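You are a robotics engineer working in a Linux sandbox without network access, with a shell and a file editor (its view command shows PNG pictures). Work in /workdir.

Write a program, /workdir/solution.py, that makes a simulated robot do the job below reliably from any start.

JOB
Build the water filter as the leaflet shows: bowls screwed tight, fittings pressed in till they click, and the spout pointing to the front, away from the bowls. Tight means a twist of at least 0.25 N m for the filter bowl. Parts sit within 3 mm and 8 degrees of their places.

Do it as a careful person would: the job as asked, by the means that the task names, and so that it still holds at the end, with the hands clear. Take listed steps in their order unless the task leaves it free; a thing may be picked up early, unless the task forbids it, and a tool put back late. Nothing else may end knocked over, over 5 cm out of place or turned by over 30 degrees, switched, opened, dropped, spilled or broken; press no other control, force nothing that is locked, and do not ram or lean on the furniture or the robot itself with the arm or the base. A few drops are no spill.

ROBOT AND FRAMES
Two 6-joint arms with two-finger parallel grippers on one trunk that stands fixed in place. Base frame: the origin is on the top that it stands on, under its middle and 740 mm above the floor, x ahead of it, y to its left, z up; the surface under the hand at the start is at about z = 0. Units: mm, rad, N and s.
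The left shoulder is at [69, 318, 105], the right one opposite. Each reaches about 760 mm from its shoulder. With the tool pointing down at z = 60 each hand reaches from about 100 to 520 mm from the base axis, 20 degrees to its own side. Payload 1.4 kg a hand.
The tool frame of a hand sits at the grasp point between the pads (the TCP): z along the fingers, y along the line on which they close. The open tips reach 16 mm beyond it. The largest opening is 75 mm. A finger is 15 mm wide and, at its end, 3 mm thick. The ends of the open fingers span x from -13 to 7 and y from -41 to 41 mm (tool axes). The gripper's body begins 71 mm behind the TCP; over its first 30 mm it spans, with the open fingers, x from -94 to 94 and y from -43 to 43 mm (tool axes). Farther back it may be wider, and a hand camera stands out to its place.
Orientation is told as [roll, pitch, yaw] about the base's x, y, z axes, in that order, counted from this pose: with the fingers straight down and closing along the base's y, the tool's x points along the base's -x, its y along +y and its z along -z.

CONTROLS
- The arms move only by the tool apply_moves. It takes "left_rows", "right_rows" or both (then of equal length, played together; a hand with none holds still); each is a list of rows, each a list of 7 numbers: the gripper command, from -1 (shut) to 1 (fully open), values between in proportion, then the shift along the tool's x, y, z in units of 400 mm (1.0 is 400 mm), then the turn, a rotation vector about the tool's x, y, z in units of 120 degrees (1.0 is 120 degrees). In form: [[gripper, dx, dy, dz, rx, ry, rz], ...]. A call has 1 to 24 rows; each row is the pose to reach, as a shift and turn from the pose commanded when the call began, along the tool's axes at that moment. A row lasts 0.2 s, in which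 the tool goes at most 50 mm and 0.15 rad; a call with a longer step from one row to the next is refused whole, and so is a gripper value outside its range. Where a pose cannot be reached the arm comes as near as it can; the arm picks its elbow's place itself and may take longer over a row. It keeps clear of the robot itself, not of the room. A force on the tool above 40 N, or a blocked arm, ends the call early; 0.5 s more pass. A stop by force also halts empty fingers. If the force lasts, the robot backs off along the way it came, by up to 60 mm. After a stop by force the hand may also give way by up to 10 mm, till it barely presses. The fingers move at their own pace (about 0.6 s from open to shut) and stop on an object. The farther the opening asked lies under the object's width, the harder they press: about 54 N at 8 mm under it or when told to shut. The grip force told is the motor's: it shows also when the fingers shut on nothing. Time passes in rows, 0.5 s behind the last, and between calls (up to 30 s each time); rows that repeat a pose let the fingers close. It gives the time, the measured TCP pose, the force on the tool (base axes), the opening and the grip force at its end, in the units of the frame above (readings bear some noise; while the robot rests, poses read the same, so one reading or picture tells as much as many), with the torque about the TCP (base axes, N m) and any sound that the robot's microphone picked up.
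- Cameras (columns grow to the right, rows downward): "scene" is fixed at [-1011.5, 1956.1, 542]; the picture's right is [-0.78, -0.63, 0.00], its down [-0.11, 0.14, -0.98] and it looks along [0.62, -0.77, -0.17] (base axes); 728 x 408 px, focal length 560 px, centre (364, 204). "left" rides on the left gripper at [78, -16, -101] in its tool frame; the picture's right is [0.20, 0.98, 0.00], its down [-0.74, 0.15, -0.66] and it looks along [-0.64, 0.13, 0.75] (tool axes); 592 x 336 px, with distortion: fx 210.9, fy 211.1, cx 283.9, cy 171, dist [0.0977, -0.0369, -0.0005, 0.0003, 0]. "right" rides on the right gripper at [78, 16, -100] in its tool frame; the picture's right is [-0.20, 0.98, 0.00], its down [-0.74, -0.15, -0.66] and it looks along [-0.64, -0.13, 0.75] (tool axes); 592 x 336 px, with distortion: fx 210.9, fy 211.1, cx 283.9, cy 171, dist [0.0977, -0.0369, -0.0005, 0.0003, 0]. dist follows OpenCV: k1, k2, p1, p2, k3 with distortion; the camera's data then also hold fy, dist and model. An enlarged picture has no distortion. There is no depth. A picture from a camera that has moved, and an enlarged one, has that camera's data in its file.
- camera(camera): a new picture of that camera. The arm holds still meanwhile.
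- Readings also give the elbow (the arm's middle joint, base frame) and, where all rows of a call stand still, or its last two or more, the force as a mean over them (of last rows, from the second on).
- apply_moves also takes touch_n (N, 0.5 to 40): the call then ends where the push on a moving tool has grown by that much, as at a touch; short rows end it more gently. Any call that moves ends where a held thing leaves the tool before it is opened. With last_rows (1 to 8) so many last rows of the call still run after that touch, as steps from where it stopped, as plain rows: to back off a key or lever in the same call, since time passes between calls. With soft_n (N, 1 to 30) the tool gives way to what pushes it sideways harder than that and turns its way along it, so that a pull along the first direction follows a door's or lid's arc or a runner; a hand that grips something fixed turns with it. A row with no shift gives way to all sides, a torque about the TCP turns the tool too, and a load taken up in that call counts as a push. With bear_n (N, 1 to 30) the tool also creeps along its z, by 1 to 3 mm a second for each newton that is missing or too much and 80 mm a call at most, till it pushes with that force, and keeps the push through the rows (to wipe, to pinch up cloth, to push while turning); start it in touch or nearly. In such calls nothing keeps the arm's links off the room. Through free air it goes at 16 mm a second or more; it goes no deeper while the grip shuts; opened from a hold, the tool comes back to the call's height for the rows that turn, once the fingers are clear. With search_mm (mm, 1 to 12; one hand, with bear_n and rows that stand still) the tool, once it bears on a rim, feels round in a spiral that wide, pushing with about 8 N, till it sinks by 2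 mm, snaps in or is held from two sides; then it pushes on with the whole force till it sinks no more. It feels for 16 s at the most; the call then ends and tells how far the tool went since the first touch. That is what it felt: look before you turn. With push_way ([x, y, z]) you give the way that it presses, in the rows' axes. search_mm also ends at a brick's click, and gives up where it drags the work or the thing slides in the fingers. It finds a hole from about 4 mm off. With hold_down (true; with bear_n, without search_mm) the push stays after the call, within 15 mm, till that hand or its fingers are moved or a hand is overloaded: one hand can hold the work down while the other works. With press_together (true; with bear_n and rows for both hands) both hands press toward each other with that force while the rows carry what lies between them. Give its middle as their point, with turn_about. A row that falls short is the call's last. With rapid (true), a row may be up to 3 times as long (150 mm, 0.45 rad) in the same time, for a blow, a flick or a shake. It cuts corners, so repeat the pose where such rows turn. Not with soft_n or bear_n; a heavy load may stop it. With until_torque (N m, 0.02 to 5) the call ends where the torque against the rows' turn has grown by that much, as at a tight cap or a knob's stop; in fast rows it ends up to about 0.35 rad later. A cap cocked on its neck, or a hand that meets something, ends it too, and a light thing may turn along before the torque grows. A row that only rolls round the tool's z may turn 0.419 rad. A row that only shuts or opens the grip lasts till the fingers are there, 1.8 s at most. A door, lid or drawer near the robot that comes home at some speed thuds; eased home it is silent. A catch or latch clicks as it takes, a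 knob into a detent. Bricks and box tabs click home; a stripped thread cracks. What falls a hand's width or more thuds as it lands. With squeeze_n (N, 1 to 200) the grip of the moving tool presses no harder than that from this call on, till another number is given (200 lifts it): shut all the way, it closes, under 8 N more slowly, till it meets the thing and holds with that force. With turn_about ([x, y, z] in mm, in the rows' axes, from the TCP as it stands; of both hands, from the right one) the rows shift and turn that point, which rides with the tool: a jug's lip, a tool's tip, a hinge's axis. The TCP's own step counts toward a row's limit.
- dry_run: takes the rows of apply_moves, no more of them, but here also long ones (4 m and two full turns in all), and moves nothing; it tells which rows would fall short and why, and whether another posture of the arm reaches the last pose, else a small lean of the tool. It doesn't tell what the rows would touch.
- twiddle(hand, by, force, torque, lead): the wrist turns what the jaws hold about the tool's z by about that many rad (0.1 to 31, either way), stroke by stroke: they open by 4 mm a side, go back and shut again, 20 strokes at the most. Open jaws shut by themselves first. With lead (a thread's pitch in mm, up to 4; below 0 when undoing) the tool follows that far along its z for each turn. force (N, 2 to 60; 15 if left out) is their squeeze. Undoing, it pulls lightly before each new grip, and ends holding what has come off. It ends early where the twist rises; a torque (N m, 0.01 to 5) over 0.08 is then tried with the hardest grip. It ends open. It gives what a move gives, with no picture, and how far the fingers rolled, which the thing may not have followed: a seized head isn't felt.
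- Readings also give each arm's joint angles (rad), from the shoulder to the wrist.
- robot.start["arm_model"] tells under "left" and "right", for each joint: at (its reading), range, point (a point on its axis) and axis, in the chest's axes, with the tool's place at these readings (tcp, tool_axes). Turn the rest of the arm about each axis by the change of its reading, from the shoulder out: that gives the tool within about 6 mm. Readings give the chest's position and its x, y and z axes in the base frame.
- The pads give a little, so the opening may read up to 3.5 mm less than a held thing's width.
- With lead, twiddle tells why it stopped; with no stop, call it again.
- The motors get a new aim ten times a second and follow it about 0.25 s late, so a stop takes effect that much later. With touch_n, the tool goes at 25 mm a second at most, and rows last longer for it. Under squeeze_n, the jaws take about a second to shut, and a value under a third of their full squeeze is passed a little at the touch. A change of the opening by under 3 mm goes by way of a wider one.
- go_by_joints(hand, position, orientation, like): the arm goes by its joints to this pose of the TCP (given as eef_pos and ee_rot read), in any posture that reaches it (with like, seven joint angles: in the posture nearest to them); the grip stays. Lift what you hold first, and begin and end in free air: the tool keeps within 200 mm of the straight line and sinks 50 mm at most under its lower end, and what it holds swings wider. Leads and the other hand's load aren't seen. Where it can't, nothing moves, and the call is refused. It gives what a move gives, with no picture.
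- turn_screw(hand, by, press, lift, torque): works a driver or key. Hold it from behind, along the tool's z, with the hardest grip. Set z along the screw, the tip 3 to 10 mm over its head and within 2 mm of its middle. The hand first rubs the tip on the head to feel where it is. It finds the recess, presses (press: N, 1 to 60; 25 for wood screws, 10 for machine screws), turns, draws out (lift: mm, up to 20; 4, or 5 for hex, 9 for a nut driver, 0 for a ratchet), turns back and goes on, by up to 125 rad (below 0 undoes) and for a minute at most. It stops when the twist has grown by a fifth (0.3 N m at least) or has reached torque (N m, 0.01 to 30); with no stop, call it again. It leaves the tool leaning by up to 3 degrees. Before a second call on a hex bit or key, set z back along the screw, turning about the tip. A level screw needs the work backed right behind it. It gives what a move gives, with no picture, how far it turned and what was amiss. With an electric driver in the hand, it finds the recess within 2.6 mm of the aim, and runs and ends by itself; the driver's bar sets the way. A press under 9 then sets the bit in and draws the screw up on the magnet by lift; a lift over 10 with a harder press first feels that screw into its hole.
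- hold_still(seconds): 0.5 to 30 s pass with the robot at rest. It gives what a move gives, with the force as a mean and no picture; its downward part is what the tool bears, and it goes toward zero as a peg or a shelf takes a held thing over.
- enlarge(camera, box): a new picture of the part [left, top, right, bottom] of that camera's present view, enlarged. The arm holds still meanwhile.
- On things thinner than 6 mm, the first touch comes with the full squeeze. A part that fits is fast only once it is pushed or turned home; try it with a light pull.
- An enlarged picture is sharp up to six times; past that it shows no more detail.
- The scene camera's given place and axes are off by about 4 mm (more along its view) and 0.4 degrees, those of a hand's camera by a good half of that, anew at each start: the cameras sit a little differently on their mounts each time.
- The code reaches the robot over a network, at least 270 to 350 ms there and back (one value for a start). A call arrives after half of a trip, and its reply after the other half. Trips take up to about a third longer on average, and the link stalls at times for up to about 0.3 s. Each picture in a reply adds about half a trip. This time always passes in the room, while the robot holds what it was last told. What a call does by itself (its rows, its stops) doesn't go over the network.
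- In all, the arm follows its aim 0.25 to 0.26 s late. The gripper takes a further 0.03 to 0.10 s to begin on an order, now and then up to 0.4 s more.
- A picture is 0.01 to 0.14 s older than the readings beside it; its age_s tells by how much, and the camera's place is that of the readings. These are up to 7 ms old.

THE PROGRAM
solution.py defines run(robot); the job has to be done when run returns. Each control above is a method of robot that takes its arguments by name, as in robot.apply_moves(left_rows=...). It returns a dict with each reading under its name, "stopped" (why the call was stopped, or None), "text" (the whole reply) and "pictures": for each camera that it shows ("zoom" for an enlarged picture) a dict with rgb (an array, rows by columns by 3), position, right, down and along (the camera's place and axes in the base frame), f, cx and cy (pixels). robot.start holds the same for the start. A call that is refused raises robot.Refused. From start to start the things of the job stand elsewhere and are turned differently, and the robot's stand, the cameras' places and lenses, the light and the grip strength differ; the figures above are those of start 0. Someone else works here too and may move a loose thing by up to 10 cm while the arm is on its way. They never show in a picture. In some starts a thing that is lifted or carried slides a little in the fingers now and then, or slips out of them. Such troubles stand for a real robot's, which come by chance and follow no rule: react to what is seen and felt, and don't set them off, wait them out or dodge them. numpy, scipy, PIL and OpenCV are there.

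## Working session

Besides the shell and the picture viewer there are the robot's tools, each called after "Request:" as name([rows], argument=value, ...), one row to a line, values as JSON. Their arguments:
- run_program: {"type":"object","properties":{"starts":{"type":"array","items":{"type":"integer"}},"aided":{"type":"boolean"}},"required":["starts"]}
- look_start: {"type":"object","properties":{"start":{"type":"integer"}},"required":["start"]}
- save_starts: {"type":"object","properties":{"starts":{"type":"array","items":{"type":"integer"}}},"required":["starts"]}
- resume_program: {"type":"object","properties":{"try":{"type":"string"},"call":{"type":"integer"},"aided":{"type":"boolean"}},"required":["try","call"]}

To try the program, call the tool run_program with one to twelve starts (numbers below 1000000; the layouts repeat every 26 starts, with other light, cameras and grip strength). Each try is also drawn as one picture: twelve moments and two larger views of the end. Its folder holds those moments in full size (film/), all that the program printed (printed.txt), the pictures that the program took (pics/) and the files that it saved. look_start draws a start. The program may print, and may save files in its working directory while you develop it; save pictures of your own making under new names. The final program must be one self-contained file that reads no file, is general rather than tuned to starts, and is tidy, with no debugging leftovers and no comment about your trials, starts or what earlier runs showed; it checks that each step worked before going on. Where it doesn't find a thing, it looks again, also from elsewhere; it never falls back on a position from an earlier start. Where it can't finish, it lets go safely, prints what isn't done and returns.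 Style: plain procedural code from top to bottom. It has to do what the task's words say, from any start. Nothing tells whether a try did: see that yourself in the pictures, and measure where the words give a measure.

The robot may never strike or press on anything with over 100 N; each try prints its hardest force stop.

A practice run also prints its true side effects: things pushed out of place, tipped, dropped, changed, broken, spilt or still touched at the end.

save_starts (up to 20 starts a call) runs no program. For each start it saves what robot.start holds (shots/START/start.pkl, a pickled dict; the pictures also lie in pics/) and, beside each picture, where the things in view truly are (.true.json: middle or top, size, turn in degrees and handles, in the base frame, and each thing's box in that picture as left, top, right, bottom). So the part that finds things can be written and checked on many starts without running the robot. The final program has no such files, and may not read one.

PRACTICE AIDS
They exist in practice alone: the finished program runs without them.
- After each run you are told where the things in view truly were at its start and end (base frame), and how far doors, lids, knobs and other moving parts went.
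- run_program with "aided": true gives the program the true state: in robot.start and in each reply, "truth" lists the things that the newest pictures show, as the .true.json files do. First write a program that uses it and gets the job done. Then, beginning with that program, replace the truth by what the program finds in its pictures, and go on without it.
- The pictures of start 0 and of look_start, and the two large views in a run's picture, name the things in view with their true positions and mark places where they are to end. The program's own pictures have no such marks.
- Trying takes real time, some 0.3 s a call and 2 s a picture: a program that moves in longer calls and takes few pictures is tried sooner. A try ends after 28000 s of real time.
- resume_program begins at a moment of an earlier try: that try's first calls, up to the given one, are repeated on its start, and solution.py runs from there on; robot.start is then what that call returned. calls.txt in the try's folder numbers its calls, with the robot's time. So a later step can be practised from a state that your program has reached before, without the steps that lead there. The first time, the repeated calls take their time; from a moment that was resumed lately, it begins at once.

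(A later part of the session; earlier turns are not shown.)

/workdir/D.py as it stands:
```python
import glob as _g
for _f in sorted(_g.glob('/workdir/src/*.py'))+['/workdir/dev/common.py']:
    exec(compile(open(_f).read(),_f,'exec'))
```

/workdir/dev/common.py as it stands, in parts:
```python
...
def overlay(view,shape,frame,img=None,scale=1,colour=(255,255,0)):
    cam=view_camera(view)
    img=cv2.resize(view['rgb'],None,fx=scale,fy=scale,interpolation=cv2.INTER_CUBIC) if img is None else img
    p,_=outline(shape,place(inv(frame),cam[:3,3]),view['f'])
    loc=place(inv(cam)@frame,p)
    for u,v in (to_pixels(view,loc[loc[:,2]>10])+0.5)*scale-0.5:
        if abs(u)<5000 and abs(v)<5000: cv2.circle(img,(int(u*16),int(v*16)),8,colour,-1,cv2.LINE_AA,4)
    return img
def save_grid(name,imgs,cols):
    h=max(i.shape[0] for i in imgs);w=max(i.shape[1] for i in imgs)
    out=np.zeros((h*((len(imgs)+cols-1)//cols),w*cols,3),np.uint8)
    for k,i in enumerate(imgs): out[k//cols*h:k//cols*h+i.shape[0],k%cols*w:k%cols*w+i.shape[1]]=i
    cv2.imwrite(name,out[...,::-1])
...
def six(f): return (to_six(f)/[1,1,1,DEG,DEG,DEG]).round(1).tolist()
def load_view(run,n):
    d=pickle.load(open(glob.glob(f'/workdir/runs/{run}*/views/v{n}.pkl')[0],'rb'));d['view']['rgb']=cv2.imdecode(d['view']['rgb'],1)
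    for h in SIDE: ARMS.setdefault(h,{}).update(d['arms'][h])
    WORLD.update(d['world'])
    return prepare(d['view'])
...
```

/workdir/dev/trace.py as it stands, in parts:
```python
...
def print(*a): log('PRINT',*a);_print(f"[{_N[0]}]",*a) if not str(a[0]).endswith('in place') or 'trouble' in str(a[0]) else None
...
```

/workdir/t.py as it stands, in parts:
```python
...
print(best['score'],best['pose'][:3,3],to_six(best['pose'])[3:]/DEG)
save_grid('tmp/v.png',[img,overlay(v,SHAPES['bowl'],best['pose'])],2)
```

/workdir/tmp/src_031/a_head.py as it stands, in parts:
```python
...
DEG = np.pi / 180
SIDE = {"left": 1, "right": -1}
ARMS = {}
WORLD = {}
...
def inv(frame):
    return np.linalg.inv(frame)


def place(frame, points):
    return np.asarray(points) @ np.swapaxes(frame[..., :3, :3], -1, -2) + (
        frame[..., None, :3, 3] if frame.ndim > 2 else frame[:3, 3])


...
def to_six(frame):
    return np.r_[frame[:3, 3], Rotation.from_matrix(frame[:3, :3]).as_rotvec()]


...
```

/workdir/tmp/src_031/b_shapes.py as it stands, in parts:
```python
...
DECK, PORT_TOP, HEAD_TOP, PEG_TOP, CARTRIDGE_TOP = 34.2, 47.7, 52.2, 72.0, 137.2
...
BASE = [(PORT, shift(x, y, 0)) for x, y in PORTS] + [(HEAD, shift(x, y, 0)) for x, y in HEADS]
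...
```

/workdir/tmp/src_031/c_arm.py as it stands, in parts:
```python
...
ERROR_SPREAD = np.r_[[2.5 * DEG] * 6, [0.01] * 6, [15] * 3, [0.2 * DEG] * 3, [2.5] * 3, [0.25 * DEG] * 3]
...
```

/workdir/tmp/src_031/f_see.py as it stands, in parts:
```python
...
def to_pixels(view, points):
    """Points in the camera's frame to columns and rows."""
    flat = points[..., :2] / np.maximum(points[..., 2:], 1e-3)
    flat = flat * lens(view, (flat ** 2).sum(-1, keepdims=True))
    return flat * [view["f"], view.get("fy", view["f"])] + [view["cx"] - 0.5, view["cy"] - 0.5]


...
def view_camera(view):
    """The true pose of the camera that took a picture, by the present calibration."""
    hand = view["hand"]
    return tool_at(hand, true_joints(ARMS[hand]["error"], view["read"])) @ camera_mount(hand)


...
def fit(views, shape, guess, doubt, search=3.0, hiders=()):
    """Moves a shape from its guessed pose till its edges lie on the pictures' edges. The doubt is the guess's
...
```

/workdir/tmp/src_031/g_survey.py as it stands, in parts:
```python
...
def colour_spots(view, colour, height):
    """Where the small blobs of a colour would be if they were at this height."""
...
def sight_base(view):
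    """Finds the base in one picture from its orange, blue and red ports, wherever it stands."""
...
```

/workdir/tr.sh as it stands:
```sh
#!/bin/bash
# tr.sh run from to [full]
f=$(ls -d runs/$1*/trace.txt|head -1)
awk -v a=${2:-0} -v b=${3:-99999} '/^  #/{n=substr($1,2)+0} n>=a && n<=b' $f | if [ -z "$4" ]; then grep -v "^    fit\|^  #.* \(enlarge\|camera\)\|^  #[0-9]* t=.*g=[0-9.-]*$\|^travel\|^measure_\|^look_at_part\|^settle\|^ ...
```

```bash
cd /workdir && cat > t14.py <<'E'
from D import *
import sys
for run in sys.argv[1:]:
    path=min(glob.glob(f'/workdir/runs/{run}/state_*.pkl'),key=lambda f:int(f.split('_')[-1][:-4]))
    d=pickle.load(open(path,'rb'));ARMS.update(d['arms']);WORLD.update(d['world'])
    print(run,six(WORLD['base']))
    for h in SIDE:
        e=ARMS[h]['error']/ERROR_SPREAD;print(h,e.round(1).tolist())
        for v,seen,w in WORLD['sightings']:
            if v['hand']==h:
                r=to_six(inv(seen)@inv(view_camera(v))@WORLD['base']);sp=inv(w+1e-6*np.eye(6))+np.diag(np.r_[[.5]*3,[.1*DEG]*3]**2)
                print('   q',(v['read']/DEG).round().astype(int).tolist(),'res',(r/[1,1,1,DEG,DEG,DEG]).round(1).tolist(),'chi %.0f'%(r@inv(sp)@r),'sd',(np.sqrt(np.diag(sp))/[1,1,1,DEG,DEG,DEG]).round(1).tolist())
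E
python3 t14.py 031_start30 031_start24
```

```text
031_start30 [384.9, 57.9, 0.0, 0.0, 0.0, 90.1]
left [-0.0, -0.0, 0.5, 1.2, -0.4, -0.7, -0.0, -0.4, 0.3, 0.2, -1.0, -0.3, 1.1, 0.2, 0.1, -0.0, 0.0, -0.1, -0.0, -0.0, -0.4, 0.2, -0.3, 0.1]
   q [-15, -7, 95, 69, -23, 25] res [0.1, -0.0, 0.1, 0.0, -0.1, 0.0] chi 0 sd [0.5, 0.5, 0.6, 0.2, 0.1, 0.1]
   q [-32, -18, 103, 66, -15, 64] res [-0.0, -0.1, -0.1, -0.0, -0.0, -0.0] chi 0 sd [0.5, 0.6, 0.6, 0.2, 0.1, 0.1]
   q [-17, 3, 78, 77, 5, -9] res [0.0, 0.1, 0.1, -0.0, 0.0, 0.0] chi 0 sd [0.5, 0.5, 0.5, 0.1, 0.1, 0.1]
right [-0.2, 0.1, 0.1, -0.1, -0.4, 1.4, 0.3, 0.3, -0.4, -1.2, -0.1, 0.0, -0.1, 0.5, -0.1, -1.1, -2.2, -0.0, -0.4, 0.2, -1.2, -0.9, -0.3, -0.2]
   q [30, 13, 67, 80, 12, -67] res [0.0, -0.4, 0.2, -0.3, -0.0, 0.0] chi 2 sd [0.5, 0.6, 0.6, 0.2, 0.2, 0.1]
   q [43, -14, 110, 43, 18, -111] res [-0.2, -0.7, -0.5, -0.3, 0.1, -0.1] chi 3 sd [0.5, 0.6, 0.6, 0.3, 0.2, 0.1]
   q [1, -9, 94, 81, 49, -88] res [-0.1, 0.6, 1.0, 0.1, 0.1, -0.1] chi 3 sd [0.6, 0.6, 0.8, 0.3, 0.2, 0.1]
   q [77, 0, 84, 69, -39, 104] res [0.3, 0.2, -0.2, -0.0, -0.0, -0.0] chi 1 sd [0.5, 0.5, 0.5, 0.2, 0.1, 0.1]
   q [42, -20, 90, 81, 2, 90] res [-0.2, -0.6, -0.2, -0.2, -0.0, -0.0] chi 2 sd [0.7, 0.5, 0.6, 0.2, 0.1, 0.1]
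   q [54, 9, 72, 76, -13, 85] res [-0.3, 0.3, -0.3, -0.0, 0.1, 0.1] chi 2 sd [0.5, 0.5, 0.6, 0.3, 0.2, 0.1]
   q [46, -28, 111, 80, -37, 75] res [-0.1, 0.4, 0.7, 0.1, -0.1, 0.1] chi 1 sd [1.0, 1.4, 1.3, 0.5, 0.5, 0.5]
031_start24 [399.2, 336.8, 0.0, 0.0, 0.0, 90.5]
left [-0.3, 0.1, -0.3, 0.1, 0.9, -1.6, 0.0, 0.2, -0.3, -0.8, -0.6, -0.0, -0.2, -0.3, -0.2, -0.5, -1.6, -0.0, -0.4, -0.3, -1.1, 0.0, 0.2, 0.2]
   q [-15, -8, 95, 69, -23, 25] res [0.2, 0.0, 0.0, -0.0, -0.1, 0.0] chi 1 sd [0.5, 0.5, 0.5, 0.1, 0.1, 0.1]
   q [43, -16, 111, 68, -43, 77] res [0.0, 0.1, 0.1, -0.0, -0.0, -0.0] chi 0 sd [0.5, 0.6, 0.6, 0.3, 0.2, 0.1]
   q [-51, 0, 100, 80, 41, -91] res [-0.5, -0.1, -0.1, -0.1, 0.1, 0.1] chi 3 sd [0.5, 0.5, 0.5, 0.2, 0.1, 0.1]
   q [-31, 7, 85, 81, 35, -38] res [0.7, 0.1, 0.0, -0.1, -0.2, 0.0] chi 3 sd [0.5, 0.5, 0.6, 0.2, 0.2, 0.1]
   q [-7, -12, 97, 67, 1, 110] res [0.4, -0.4, -0.1, -0.1, 0.0, 0.0] chi 1 sd [0.6, 0.5, 0.6, 0.2, 0.2, 0.1]
   q [56, 18, 72, 80, -41, 108] res [0.4, -0.4, -0.2, -0.0, 0.1, 0.1] chi 4 sd [0.6, 0.5, 0.6, 0.2, 0.1, 0.1]
   q [9, -33, 115, 78, 28, -105] res [0.3, -0.1, -0.6, 0.0, -0.0, -0.0] chi 1 sd [0.6, 0.9, 1.1, 0.5, 0.5, 0.2]
   q [32, 22, 61, 78, -14, 33] res [-0.1, 0.4, -0.2, -0.1, -0.1, -0.1] chi 1 sd [0.8, 0.7, 1.7, 0.4, 0.5, 0.2]
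   q [32, 7, 77, 72, 9, -78] res [-1.8, 0.0, -0.2, -0.0, 0.3, -0.2] chi 9 sd [0.8, 0.7, 0.8, 0.4, 0.2, 0.1]
   q [-32, 24, 58, 78, 9, -103] res [-0.6, -0.2, 0.1, 0.1, -0.1, -0.0] chi 3 sd [0.5, 0.6, 0.6, 0.2, 0.2, 0.1]
right [-0.1, 0.1, 0.1, 0.3, 0.2, -0.5, -0.1, -0.0, -0.4, -0.3, -0.5, 0.1, 0.3, -0.2, -0.2, -1.9, -2.6, 0.0, 0.4, -0.4, -0.5, -0.4, -0.5, 0.1]
   q [42, 39, 46, 58, 33, -82] res [-0.1, -0.4, 0.5, -0.2, 0.2, 0.0] chi 3 sd [0.6, 0.5, 0.6, 0.2, 0.2, 0.1]
   q [89, 16, 73, 70, -38, 111] res [0.7, -0.4, -0.5, -0.0, -0.1, -0.0] chi 3 sd [0.5, 0.5, 0.6, 0.1, 0.1, 0.1]
   q [38, 11, 87, 29, 39, -111] res [-0.9, 0.6, 1.7, -0.1, 0.3, 0.0] chi 6 sd [0.7, 0.6, 0.8, 0.2, 0.2, 0.1]
   q [46, 0, 91, 71, 24, -76] res [-1.4, 0.3, 0.7, -0.1, 0.1, -0.2] chi 4 sd [0.8, 0.7, 0.7, 0.2, 0.1, 0.1]
   q [68, 33, 36, 74, -9, -60] res [-0.3, 0.4, 0.3, -0.0, 0.0, -0.0] chi 1 sd [0.5, 0.6, 0.6, 0.2, 0.1, 0.1]
   q [66, 25, 62, 51, -14, 90] res [0.2, 0.0, -0.8, -0.1, 0.1, 0.0] chi 3 sd [0.6, 0.5, 0.6, 0.2, 0.1, 0.1]
```

```bash
cd /workdir && cat > t15.py <<'E'
from D import *
run=sys.argv[1]
path=min(glob.glob(f'/workdir/runs/{run}/state_*.pkl'),key=lambda f:int(f.split('_')[-1][:-4]));N=int(path.split('_')[-1][:-4])
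ns=sorted(n for n in (int(f.split('/v')[-1][:-4]) for f in glob.glob(f'/workdir/runs/{run}/views/v*.pkl')) if n<=N)
imgs=[]
for n in ns:
    v=load_view(run,n)
    if v['f']>215: continue
    r=sight_base(v)
    f=fit([v],BASE,WORLD['base'],(5,5,5,.015,.015,.015),5) if WORLD['base'] is not None else {'score':0,'count':0}
    print(n,v['hand'],[len(colour_spots(v,c,PORT_TOP-5)) for c in('orange','blue','red')],r and '%.2f %d'%(r['score'],r['count']),'direct %.2f %d'%(f['score'],f['count']),v['grey']/64)
    img=v['rgb'].copy();cv2.putText(img,str(n),(5,20),0,0.7,(255,0,255),2);imgs.append(img)
save_grid('tmp/v.png',imgs[:9],3)
E
python3 t15.py 031_start30
```

```text
7 left [5, 3, 3] None direct 0.00 0 [128.2 140.  142.4]
12 left [5, 7, 4] None direct 0.50 311 [126.5 139.  140.1]
17 left [8, 4, 5] None direct 0.50 271 [151.  164.  167.8]
19 left [2, 4, 2] None direct 0.48 268 [149.8 165.6 166.1]
22 left [3, 3, 3] None direct 0.25 240 [148.  159.9 161.9]
24 left [6, 8, 4] None direct 0.54 275 [112.2 122.3 123.7]
27 left [5, 5, 5] None direct 0.53 185 [150.7 163.8 167. ]
29 left [6, 8, 7] None direct 0.47 247 [140.4 152.9 156.9]
31 left [1, 3, 1] None direct 0.49 276 [157.2 170.5 174.6]
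33 left [2, 3, 1] None direct 0.49 321 [153.6 166.3 166.9]
35 left [2, 8, 1] None direct 0.52 313 [141.5 153.3 155.1]
37 left [2, 2, 1] None direct 0.49 309 [149.6 162.2 165.2]
39 left [5, 6, 4] 0.58 288 direct 0.57 288 [137.4 151.3 153.6]
42 left [8, 5, 4] None direct 0.50 281 [151.4 167.  170.3]
44 left [3, 3, 1] 0.58 296 direct 0.57 296 [159.9 176.2 177.5]
47 left [2, 3, 2] None direct 0.50 295 [153.7 165.5 168.3]
51 right [5, 6, 3] 0.63 207 direct 0.36 216 [152.5 162.4 160.8]
54 right [7, 2, 3] 0.66 294 direct 0.66 294 [140.9 151.8 153.6]
57 right [5, 6, 5] 0.64 266 direct 0.64 267 [149.  159.9 161.8]
61 right [12, 4, 4] 0.62 279 direct 0.63 279 [142.4 153.2 154.3]
64 right [9, 3, 5] 0.70 256 direct 0.71 256 [141.5 151.6 152.6]
67 right [5, 4, 5] 0.70 294 direct 0.69 294 [137.  146.7 147. ]
70 right [1, 1, 0] None direct 0.64 82 [123.4 132.5 133.6]
74 right [5, 1, 4] None direct 0.63 33 [115.8 125.5 127.4]
```

View /workdir/tmp/v.png

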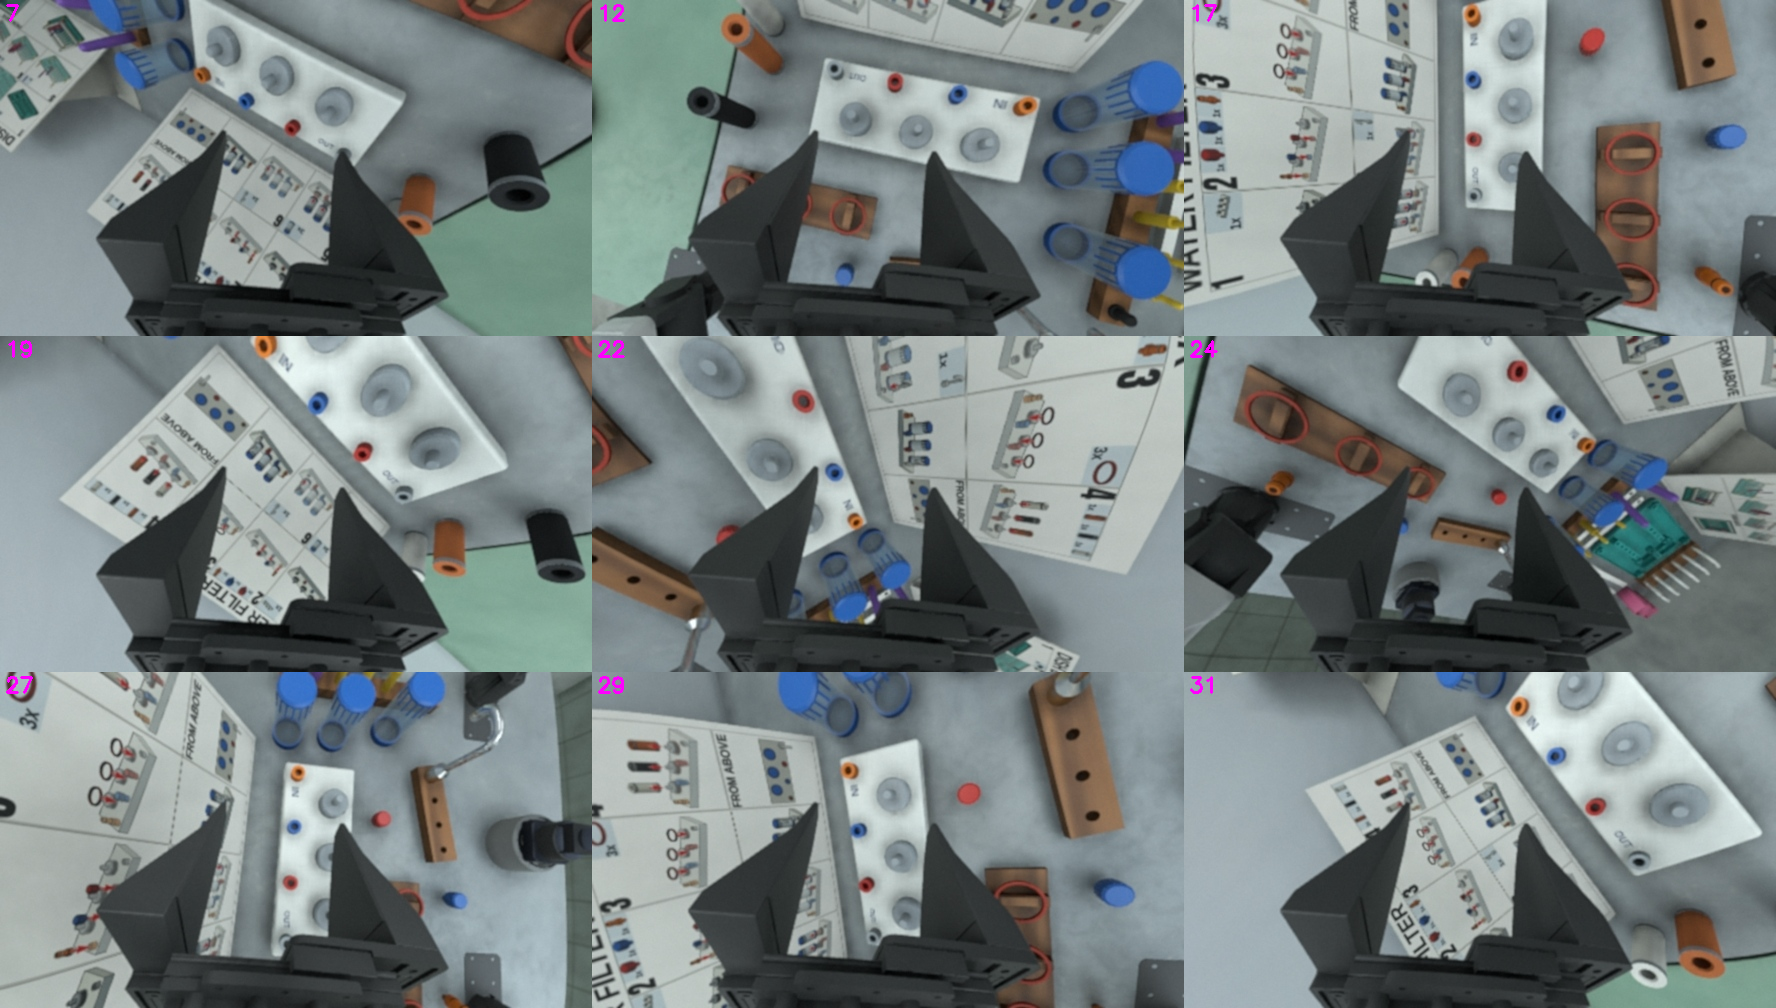

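Request:
save_starts(starts=[1000,1001,1002,1003,1004,1005,1006,1008,1009,1010,1011,1012,1013,1014,1015,1016,1017,1018,1019,1020])

```text
shots/1000: start.pkl, pics/000_scene.true.json, pics/000_right.true.json, pics/000_left.true.json
shots/1001: start.pkl, pics/000_scene.true.json, pics/000_right.true.json, pics/000_left.true.json
shots/1002: start.pkl, pics/000_scene.true.json, pics/000_right.true.json, pics/000_left.true.json
start 1003: the simulator could not run this start; take another
shots/1004: start.pkl, pics/000_scene.true.json, pics/000_right.true.json, pics/000_left.true.json
shots/1005: start.pkl, pics/000_scene.true.json, pics/000_right.true.json, pics/000_left.true.json
shots/1006: start.pkl, pics/000_scene.true.json, pics/000_right.true.json, pics/000_left.true.json
shots/1008: start.pkl, pics/000_scene.true.json, pics/000_right.true.json, pics/000_left.true.json
shots/1009: start.pkl, pics/000_scene.true.json, pics/000_right.true.json, pics/000_left.true.json
shots/1010: start.pkl, pics/000_scene.true.json, pics/000_right.true.json, pics/000_left.true.json
shots/1011: start.pkl, pics/000_scene.true.json, pics/000_right.true.json, pics/000_left.true.json
shots/1012: start.pkl, pics/000_scene.true.json, pics/000_right.true.json, pics/000_left.true.json
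shots/1013: start.pkl, pics/000_scene.true.json, pics/000_right.true.json, pics/000_left.true.json
shots/1014: start.pkl, pics/000_scene.true.json, pics/000_right.true.json, pics/000_left.true.json
shots/1015: start.pkl, pics/000_scene.true.json, pics/000_right.true.json, pics/000_left.true.json
shots/1016: start.pkl, pics/000_scene.true.json, pics/000_right.true.json, pics/000_left.true.json
shots/1017: start.pkl, pics/000_scene.true.json, pics/000_right.true.json, pics/000_left.true.json
shots/1018: start.pkl, pics/000_scene.true.json, pics/000_right.true.json, pics/000_left.true.json
shots/1019: start.pkl, pics/000_scene.true.json, pics/000_right.true.json, pics/000_left.true.json
shots/1020: start.pkl, pics/000_scene.true.json, pics/000_right.true.json, pics/000_left.true.json
```

```bash
cd /workdir && ls shots/1000/pics runs/031_start30/pics | head -12; cat > t16.py <<'E'
import cv2,numpy as np,glob,sys
def blur(rgb):
    g=rgb.astype(np.float32).mean(2)
    def grad(s):
        b=cv2.GaussianBlur(g,(0,0),s);return np.hypot(cv2.Scharr(b,-1,1,0),cv2.Scharr(b,-1,0,1))/32
    a,b=grad(0.7),grad(2.0)
    m=(a>=cv2.dilate(a,np.ones((3,3))))&(b>np.percentile(b,96))
    r=np.median(a[m]/b[m])
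    return r
def noise(rgb):
    g=rgb.astype(np.float32).mean(2);return np.median(np.abs(cv2.Laplacian(g,-1)))/0.6745/4.47
rows=[]
for d in sorted(glob.glob('shots/*'))+sorted(glob.glob('runs/031_*')):
    for h in('left','right'):
        f=sorted(glob.glob(f'{d}/pics/*{h}.png'))
        if not f: continue
        im=cv2.imread(f[0]);rows.append((blur(im),noise(im),im.mean(),d+' '+h))
for r in sorted(rows)[:16]+sorted(rows)[-4:]: print('%.2f %.2f %.0f %s'%r)
a=np.array([r[:3] for r in rows]);print(len(a));print(np.percentile(a,[0,5,25,50,75,95,100],axis=0).T.round(2))
for r in sorted(rows,key=lambda r:-r[1])[:5]: print('%.2f %.2f %.0f %s'%r)
for r in rows:
    if 'runs' in r[3]: print('%.2f %.2f %.0f %s'%r)
E
python3 t16.py
```

```text
runs/031_start30/pics:
000_left.json
000_left.png
000_right.json
000_right.png
000_scene.json
000_scene.png
009_left.json
009_left.png
010_zoom.json
010_zoom.png
015_left.json
1.65 1.33 110 shots/1013 left
1.65 0.55 102 shots/25 left
1.67 0.88 113 runs/031_start51 right
1.68 0.66 115 runs/031_start29 left
1.70 0.66 99 shots/5 left
1.71 1.22 126 runs/031_start18 left
1.71 1.22 126 shots/18 left
1.72 1.33 109 shots/1020 right
1.74 1.55 111 shots/24 right
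1.74 1.55 111 runs/031_start24 right
1.75 1.44 107 shots/12 right
1.76 0.66 125 runs/031_start30 left
1.78 1.22 112 shots/20 left
1.78 1.33 129 shots/3 right
1.79 1.55 104 runs/031_start38 right
1.81 1.00 115 shots/1005 right
2.16 0.55 127 shots/1017 left
2.16 1.33 115 shots/6 right
2.18 1.22 107 shots/1006 right
2.21 1.99 114 shots/16 right
112
[[  1.65   1.71   1.88   1.97   2.06   2.15   2.21]
 [  0.55   0.55   0.77   1.11   1.44   1.77   2.1 ]
 [ 86.54  98.31 107.06 115.87 125.18 139.73 170.04]]
2.06 2.10 129 shots/2 right
2.21 1.99 114 shots/16 right
1.89 1.88 88 shots/17 right
1.93 1.88 108 shots/4 right
1.96 1.88 112 runs/031_start30 right
1.94 1.22 121 runs/031_start10 left
2.11 1.11 111 runs/031_start10 right
1.82 1.44 125 runs/031_start15 left
1.96 0.77 87 runs/031_start15 right
1.71 1.22 126 runs/031_start18 left
2.06 0.88 123 runs/031_start18 right
1.90 0.55 112 runs/031_start21 left
2.16 1.66 99 runs/031_start21 right
2.14 1.33 116 runs/031_start24 left
1.74 1.55 111 runs/031_start24 right
1.68 0.66 115 runs/031_start29 left
1.82 0.77 106 runs/031_start29 right
1.76 0.66 125 runs/031_start30 left
1.96 1.88 112 runs/031_start30 right
2.13 1.22 112 runs/031_start38 left
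1.79 1.55 104 runs/031_start38 right
2.14 1.00 116 runs/031_start51 left
1.67 0.88 113 runs/031_start51 right
2.08 0.88 140 runs/031_start8 left
1.87 1.11 110 runs/031_start8 right
```

```bash
cd /workdir && python3 - <<'E'
import json,glob,numpy as np
rows=[]
for f in sorted(glob.glob('shots/*/pics/000_[lr]*t.json'))+sorted(glob.glob('runs/031_*/pics/000_[lr]*t.json')):
    d=json.load(open(f))
    rows.append([d['f'],d['fy'],d['cx'],d['cy'],*d['dist']])
    if '031_start30' in f: print(d)
print(np.percentile(np.array(rows),[0,25,50,75,100],axis=0).round(4))
E
cat > t.py <<'E'
from D import *
imgs=[]
for n in (31,33,35,37):
    v=load_view('031_start30',n)
    f=fit([v],BASE,WORLD['base'],(5,5,5,.015,.015,.015),5)
    f=fit([v],BASE,f['pose'],(15,15,15,.1,.1,.1),2);print(f['score'],six(f['pose']))
    img=overlay(v,BASE,f['pose'],scale=3)
    px=to_pixels(v,place(inv(view_camera(v))@f['pose'],(0,0,40)))*3
    x,y=int(np.clip(px[0]-400,0,976)),int(np.clip(px[1]-300,0,408));imgs.append(img[y:y+600,x:x+800])
save_grid('tmp/v.png',imgs,2)
E
python3 t.py
```

```text
{'position': [321.6, 277.7, 211.4], 'right': [-0.2127, 0.9771, -0.0091], 'down': [0.7415, 0.1674, 0.6497], 'along': [0.6364, 0.1315, -0.7601], 'f': 210.9, 'cx': 283.9, 'cy': 171.0, 'fy': 211.1, 'dist': [0.0977, -0.0369, -0.0005, 0.0003, 0], 'model': 'radial', 'age_s': 0.102}
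{'position': [309.1, -206.7, 228.3], 'right': [0.1971, 0.9803, 0.0137], 'down': [0.7395, -0.1578, 0.6543], 'along': [0.6437, -0.1189, -0.756], 'f': 210.9, 'cx': 283.9, 'cy': 171.0, 'fy': 211.1, 'dist': [0.0977, -0.0369, -0.0005, 0.0003, 0], 'model': 'radial', 'age_s': 0.098}
[[ 2.109e+02  2.111e+02  2.839e+02  1.710e+02  9.770e-02 -3.690e-02
  -5.000e-04  3.000e-04  0.000e+00]
 [ 2.109e+02  2.111e+02  2.839e+02  1.710e+02  9.770e-02 -3.690e-02
  -5.000e-04  3.000e-04  0.000e+00]
 [ 2.109e+02  2.111e+02  2.839e+02  1.710e+02  9.770e-02 -3.690e-02
  -5.000e-04  3.000e-04  0.000e+00]
 [ 2.109e+02  2.111e+02  2.839e+02  1.710e+02  9.770e-02 -3.690e-02
  -5.000e-04  3.000e-04  0.000e+00]
 [ 2.109e+02  2.111e+02  2.839e+02  1.710e+02  9.770e-02 -3.690e-02
  -5.000e-04  3.000e-04  0.000e+00]]
0.48962380141829664 [387.8, 50.9, 0.6, -0.2, 0.3, 92.4]
0.4965598733761224 [391.2, 49.7, 4.1, -1.7, 0.2, 92.8]
0.5212167984160324 [386.9, 54.4, -0.6, 0.1, -0.1, 92.3]
0.48514891769136154 [385.4, 52.3, 1.1, 0.2, 0.5, 92.4]
```

View /workdir/tmp/v.png

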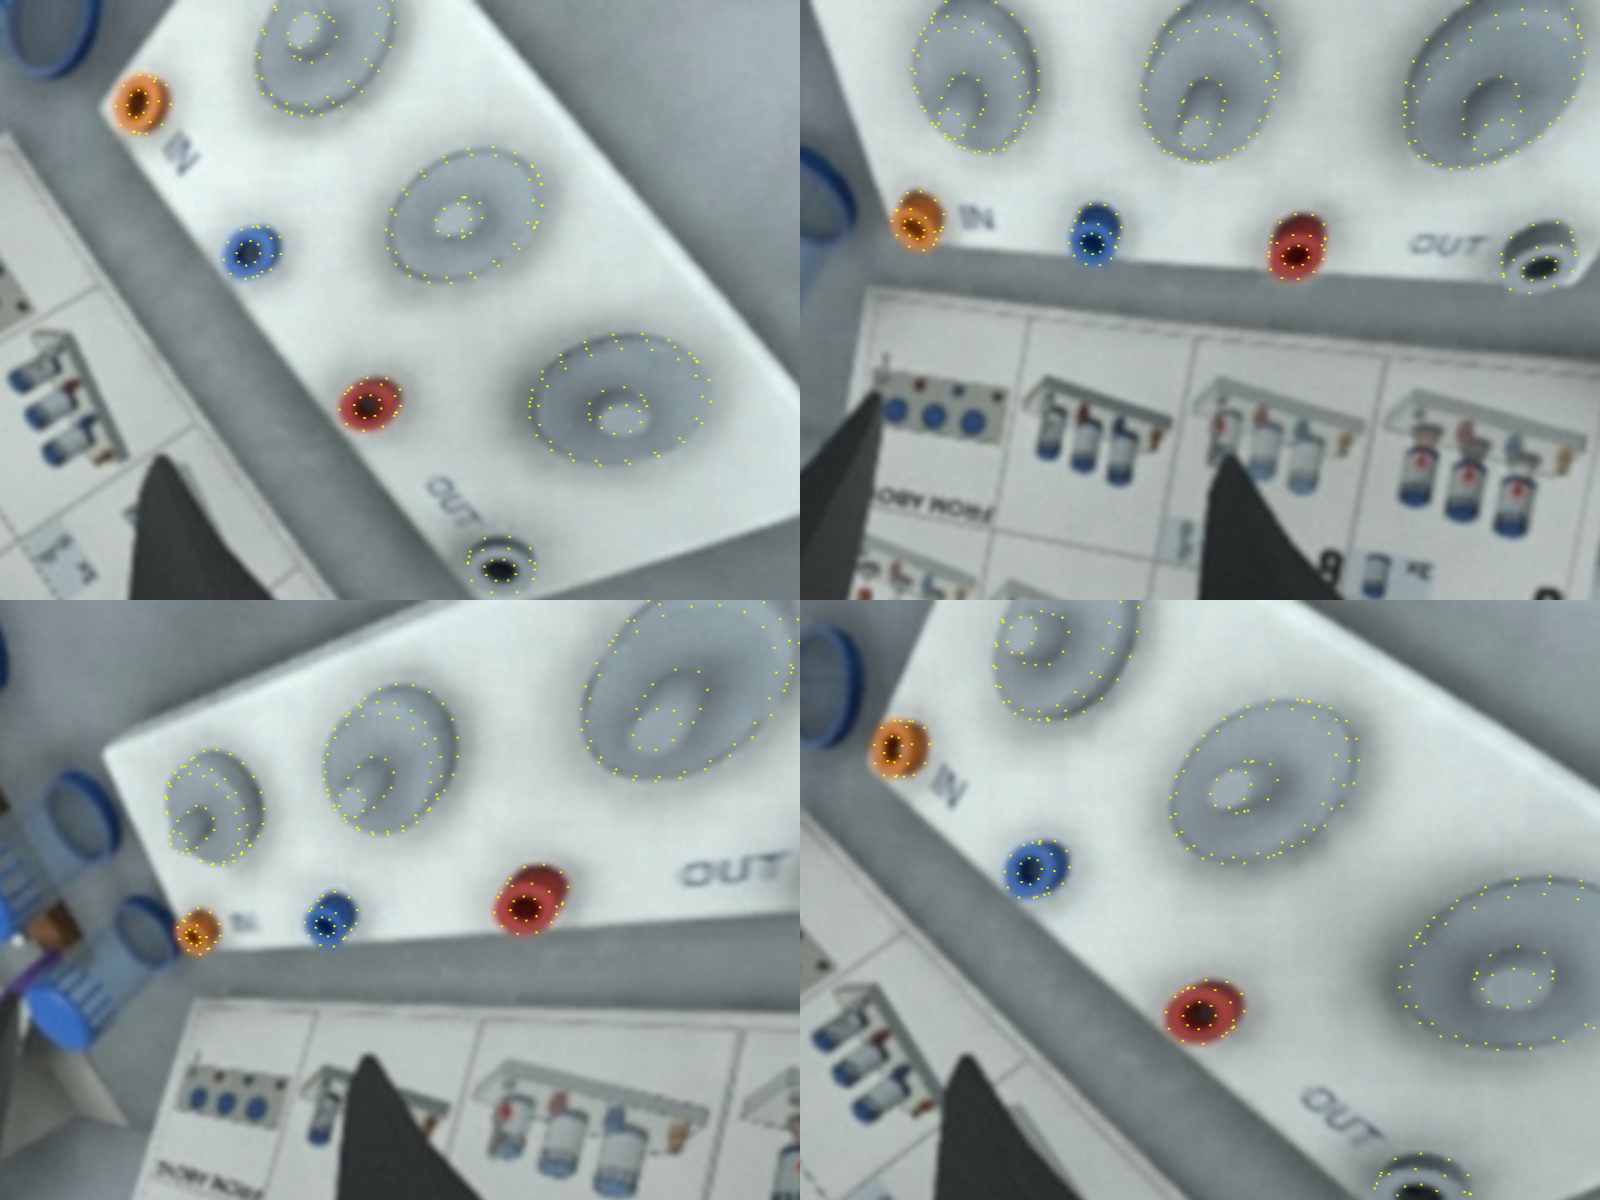

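```bash
cd /workdir && cat > t17.py <<'E'
from D import *
import builtins
_fit=fit;LOG=[]
def fit(*a,**k):
    r=_fit(*a,**k);LOG.append((a[4],r));return r
import D;D.fit=fit
out=[]
for run in sorted(glob.glob('runs/031_*')+glob.glob('runs/025_*')):
    run=run[5:]
    path=min(glob.glob(f'/workdir/runs/{run}/state_*.pkl'),key=lambda f:int(f.split('_')[-1][:-4]));N=int(path.split('_')[-1][:-4])
    st=pickle.load(open(path,'rb'))
    ns=sorted(n for n in (int(f.split('/v')[-1][:-4]) for f in glob.glob(f'/workdir/runs/{run}/views/v*.pkl')) if n<=N)
    T={'left':[],'right':[]};F=[];Z={'left':[],'right':[]}
    for n in ns:
        v=load_view(run,n);keep=ARMS[v['hand']]['error']
        def wrong(p):
            seen=inv(view_camera(v))@p;ARMS[v['hand']]['error']=st['arms'][v['hand']]['error']
            d=to_six(inv(st['world']['base'])@view_camera(v)@seen);ARMS[v['hand']]['error']=keep
            return np.linalg.norm(d[:3])>15 or np.linalg.norm(d[3:])>5*DEG
        if v['f']>215:
            ARMS[v['hand']]['error']=st['arms'][v['hand']]['error']
            r=_fit([v],BASE,st['world']['base'],(5,5,5,.03,.03,.03),4);r=_fit([v],BASE,r['pose'],(5,5,5,.03,.03,.03),2);Z[v['hand']].append(r['score']);continue
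        LOG.clear();WORLD['fitted']=[];sight_base(v)
        rs=[r for s,r in LOG if s==2 and r['count']>80]
        t=[r['score'] for r in rs if not wrong(r['pose'])];F+=[r['score'] for r in rs if wrong(r['pose'])]
        if t: T[v['hand']].append(max(t))
    print(run,*[(h[0],len(T[h]),np.percentile(T[h],[0,50]).round(2).tolist(),'zoom',np.percentile(Z[h],[0,50]).round(2).tolist()) for h in T],'false',np.sort(F)[::-1][:4].round(2).tolist(),flush=True)
E
python3 t17.py
```

```text
025_start1 ('l', 7, [0.66, 0.68], 'zoom', [0.66, 0.72]) ('r', 6, [0.57, 0.64], 'zoom', [0.67, 0.7]) false []
025_start14 ('l', 8, [0.62, 0.7], 'zoom', [0.63, 0.71]) ('r', 6, [0.64, 0.64], 'zoom', [0.67, 0.7]) false []
025_start2 ('l', 7, [0.56, 0.6], 'zoom', [0.63, 0.71]) ('r', 7, [0.59, 0.7], 'zoom', [0.71, 0.74]) false []
025_start25 ('l', 14, [0.45, 0.54], 'zoom', [0.62, 0.66]) ('r', 6, [0.64, 0.66], 'zoom', [0.72, 0.74]) false [0.25, 0.19, 0.19, 0.17]
025_start3 ('l', 7, [0.64, 0.7], 'zoom', [0.68, 0.73]) ('r', 7, [0.52, 0.57], 'zoom', [0.55, 0.67]) false []
025_start5 ('l', 16, [0.43, 0.52], 'zoom', [0.57, 0.62]) ('r', 6, [0.64, 0.7], 'zoom', [0.68, 0.72]) false [0.26, 0.26, 0.26, 0.23]
031_start10 ('l', 8, [0.66, 0.71], 'zoom', [0.68, 0.77]) ('r', 6, [0.71, 0.76], 'zoom', [0.77, 0.8]) false []
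031_start15 ('l', 9, [0.56, 0.65], 'zoom', [0.6, 0.71]) ('r', 6, [0.65, 0.7], 'zoom', [0.66, 0.74]) false [0.24, 0.23, 0.21, 0.2]
031_start18 ('l', 8, [0.54, 0.58], 'zoom', [0.58, 0.67]) ('r', 6, [0.66, 0.72], 'zoom', [0.71, 0.75]) false []
031_start21 ('l', 7, [0.63, 0.7], 'zoom', [0.7, 0.8]) ('r', 6, [0.73, 0.75], 'zoom', [0.74, 0.79]) false []
031_start24 ('l', 6, [0.71, 0.74], 'zoom', [0.75, 0.79]) ('r', 7, [0.55, 0.58], 'zoom', [0.66, 0.68]) false []
031_start29 ('l', 11, [0.5, 0.55], 'zoom', [0.58, 0.68]) ('r', 8, [0.53, 0.58], 'zoom', [0.57, 0.69]) false []
031_start30 ('l', 16, [0.47, 0.51], 'zoom', [0.6, 0.62]) ('r', 6, [0.62, 0.65], 'zoom', [0.67, 0.7]) false []
031_start38 ('l', 7, [0.72, 0.77], 'zoom', [0.72, 0.77]) ('r', 11, [0.51, 0.57], 'zoom', [0.63, 0.67]) false []
031_start51 ('l', 7, [0.71, 0.79], 'zoom', [0.75, 0.82]) ('r', 16, [0.46, 0.51], 'zoom', [0.64, 0.65]) false [0.24, 0.21, 0.19]
031_start8 ('l', 8, [0.69, 0.74], 'zoom', [0.72, 0.77]) ('r', 7, [0.57, 0.62], 'zoom', [0.62, 0.71]) false []
```

```bash
cd /workdir && ./tr.sh 031_start51 640 720 | cut -c1-150; echo; ./tr.sh 031_start18 590 690 | grep -n "AT\|ENTER\|PLAN\|heard\|BEST"| cut -c1-150; grep -n "PLAN\|heard" runs/031_start51/trace.txt | cut -c1-150 | head -20
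```

```text
TURN 2.09 of 2.09 twist 0.10 [-0.  -1.8 -1.2] z 41.5
LAG [0,1,-1,1,-1,-3]
TURN 2.09 of 2.09 twist 0.10 [-0.8 -2.2 -0.6] z 40.5
  #655 l n=24 p=[380.3,234.9,124.8] F=[-0.1,2.2,0.5] w=52.4 stopped in row 4 (left hand): the torque grew by the amount asked
TURN 0.08 of 2.09 twist -0.10 [ 1.7  0.5 -0.4] z 39.5
LAG [1,-2,1,-2,-1,-3]
TURN 0.04 of 0.04 twist 0.08 [ 1.3  0.5 -0.6] z 39.5
TURN 0.04 of 0.04 twist 0.09 [ 1.4  0.5 -0.7] z 39.5
LAG [1,-2,1,-2,-1,-3]
TURN 0.04 of 0.04 twist 0.08 [ 1.3  0.2 -0.7] z 39.5
LAG [1,-2,1,-2,-1,-3]
TURN 0.04 of 0.04 twist 0.09 [ 1.5  0.3 -0.6] z 39.5
LAG [1,-2,1,-2,-1,-3]
TURN 0.04 of 0.04 twist 0.13 [ 1.6  0.1 -0.7] z 39.5
TURN 0.04 of 0.04 twist 0.09 [ 1.7 -0.  -0.7] z 39.5
  #663 l n=24 p=[380.3,232.1,121.2] F=[0,-0.8,0.1] w=52.1 stopped in row 11 (left hand): the torque grew by the amount asked
TURN 0.94 of 1.77 twist 0.02 [ 1.1 -2.3 -0.8] z 39.3
TURN 0.04 of 0.04 twist 0.46 [ 0.8 -2.1 -0.5] z 39.3
LAG [1,1,-1,1,-2,-4]
TURN 0.04 of 0.04 twist 0.77 [ 0.7 -2.5 -0.5] z 39.3
check_seated left bowl
BEST bowl 0.80 428 [0,-0.4,0.2,0.1,-0,0]
PRINT bowl 3: in place
CHECKPOINT 670 spout chrome
PLAN spout chrome spout 0.30 right lean 43 z 96 from [255.1 112.3   7.4] station [322.3,183.5,35.7,0,0,-58.1]
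take right spout
BEST spout 0.53 220 [-0.2,6.8,0.3,1.4,-0.7,0.4]
BEST spout 0.59 226 [0,-1.5,1.5,0.3,0.1,-0.4]
lift right
lay_down right
bring_over right 25
line_up right 12
AT [-1.2,-1.5,18.3,-0,0.7,4] seat off [-0.5,0.8,0.8]
ENTER True [  1.2   0.4 -12.3]
  #692 r n=4 p=[324.1,178.8,133.6] F=[3.6,9.6,2.9] w=10.6 heard: snap
CHECKPOINT 695 spout chrome
PLAN spout chrome spout 0.47 left lean 43 z 96 from [322.3 183.5  35.7] station None
take left spout
BEST spout 0.82 212 [-3.7,-0.9,-0.7,-0.4,0.1,-2.6]
BEST spout 0.77 228 [-0.4,-0.5,-0.5,-0.1,0.2,-0.1]
AT [-0.5,0.7,-0.1,-0.2,0.1,28.2] seat off [-2.2,-4.2,-0.6]
  #709 l n=11 p=[320.4,192.7,121] F=[1,-2.3,2.3] w=10.6 heard: pop
  #710 l n=4 p=[320.3,192,119.8] F=[-0.1,0.6,9.3] w=10.6 heard: snap
check_seated left spout
BEST spout 0.61 330 [-0.2,0.2,-0.5,-0.2,0.5,-0.5]
PRINT spout: in place
PRINT the water filter is built
END 1579.8

54:BEST bowl 0.77 445 [0,0.1,-0.4,-0.2,0.1,-0]
57:PLAN spout chrome spout 0.67 right lean 35 z 96 from [ 183.2 -101.8    6.4] station None
59:BEST spout 0.65 224 [-0.2,2.9,-1.1,-0.3,-0.3,1.7]
60:BEST spout 0.74 236 [0.3,-0.4,1.2,0.1,0.1,-0.2]
64:AT [-1.3,-0,23.2,-0.3,0.5,0.2] seat off [-0.4,-0.3,0.7]
65:ENTER True [ 1.1  1.3 -9. ]
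66:  #676 r n=4 p=[304.1,-58.9,131.8] F=[-0.6,0,4.4] w=10.5 heard: snap
68:BEST spout 0.71 340 [-0.1,1.4,-1.8,-0.3,0.2,-0.2]
133:PLAN nipple orange nipple 0.52 left lean 13 z 41 from [122.4 415.8  -0.9] station None
179:  #112 t=272 apply l n=4 p=[320.0, 440.3, 76.4] F=[-1.2, 1.2, 8.8] M=[0.0, 0.02, -0.01] w=14.6 g=54.0 heard: snap
195:PLAN knob blue knob 0.13 left lean 25 z 28 from [145.3 301.8  -1.4] station None
240:  #135 t=310 apply l n=4 p=[318.3, 361.8, 60.0] F=[-0.7, 0.2, 6.5] M=[0.08, -0.08, -0.02] w=24.6 g=53.7 heard: snap
256:PLAN knob red bowl 0.42 left lean 28 z 76 from [419.2 109.5  -1.4] station [135.0, -60.0, 0.0, 0.0, 0.0, 0.0]
300:PLAN knob red knob 0.36 left lean 43 z 27 from [383.4  37.7   0.5] station None
498:PLAN ring red ring 0.66 left lean 13 z 13 from [236.9 364.9  20.7] station None
557:PLAN ring red ring 0.66 left lean 13 z 13 from [229.3 535.7  19.7] station None
618:PLAN ring red ring 0.65 left lean 13 z 13 from [233.1 449.6  18.9] station None
678:PLAN cartridge white cartridge 0.81 left lean 28 z 66 from [408.1 532.5  -0.4] station None
741:PLAN cartridge black cartridge 0.81 left lean 28 z 66 from [340.3 552.2  -0.5] station None
803:PLAN cartridge orange cartridge 0.81 left lean 28 z 66 from [484.5 541.3  -0.8] station None
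867:PLAN bowl blue bowl 0.52 left lean 43 z 75 from [135. -60.   0.] station None
1075:PLAN bowl blue bowl 0.33 left lean 35 z 89 from [322.8  94.6  -1.1] station None
1237:PLAN bowl blue bowl 0.33 left lean 35 z 89 from [543.8  77.7  -1.6] station None
1434:PLAN spout chrome spout 0.30 right lean 43 z 96 from [255.1 112.3   7.4] station [322.3, 183.5, 35.7, 0.0, 0.0, -58.1]
1556:  #692 t=1526 apply r n=4 p=[324.1, 178.8, 133.6] F=[3.6, 9.6, 2.9] M=[-0.24, 0.02, -0.02] w=10.6 g=54.0 heard: snap
1563:PLAN spout chrome spout 0.47 left lean 43 z 96 from [322.3 183.5  35.7] station None
1599:  #709 t=1564 apply l n=11 p=[320.4, 192.7, 121.0] F=[1.0, -2.3, 2.3] M=[0.02, 0.0, 0.07] w=10.6 g=54.0 heard: pop
1601:  #710 t=1566 apply l n=4 p=[320.3, 192.0, 119.8] F=[-0.1, 0.6, 9.3] M=[-0.1, 0.18, 0.03] w=10.6 g=54.1 heard: snap
```

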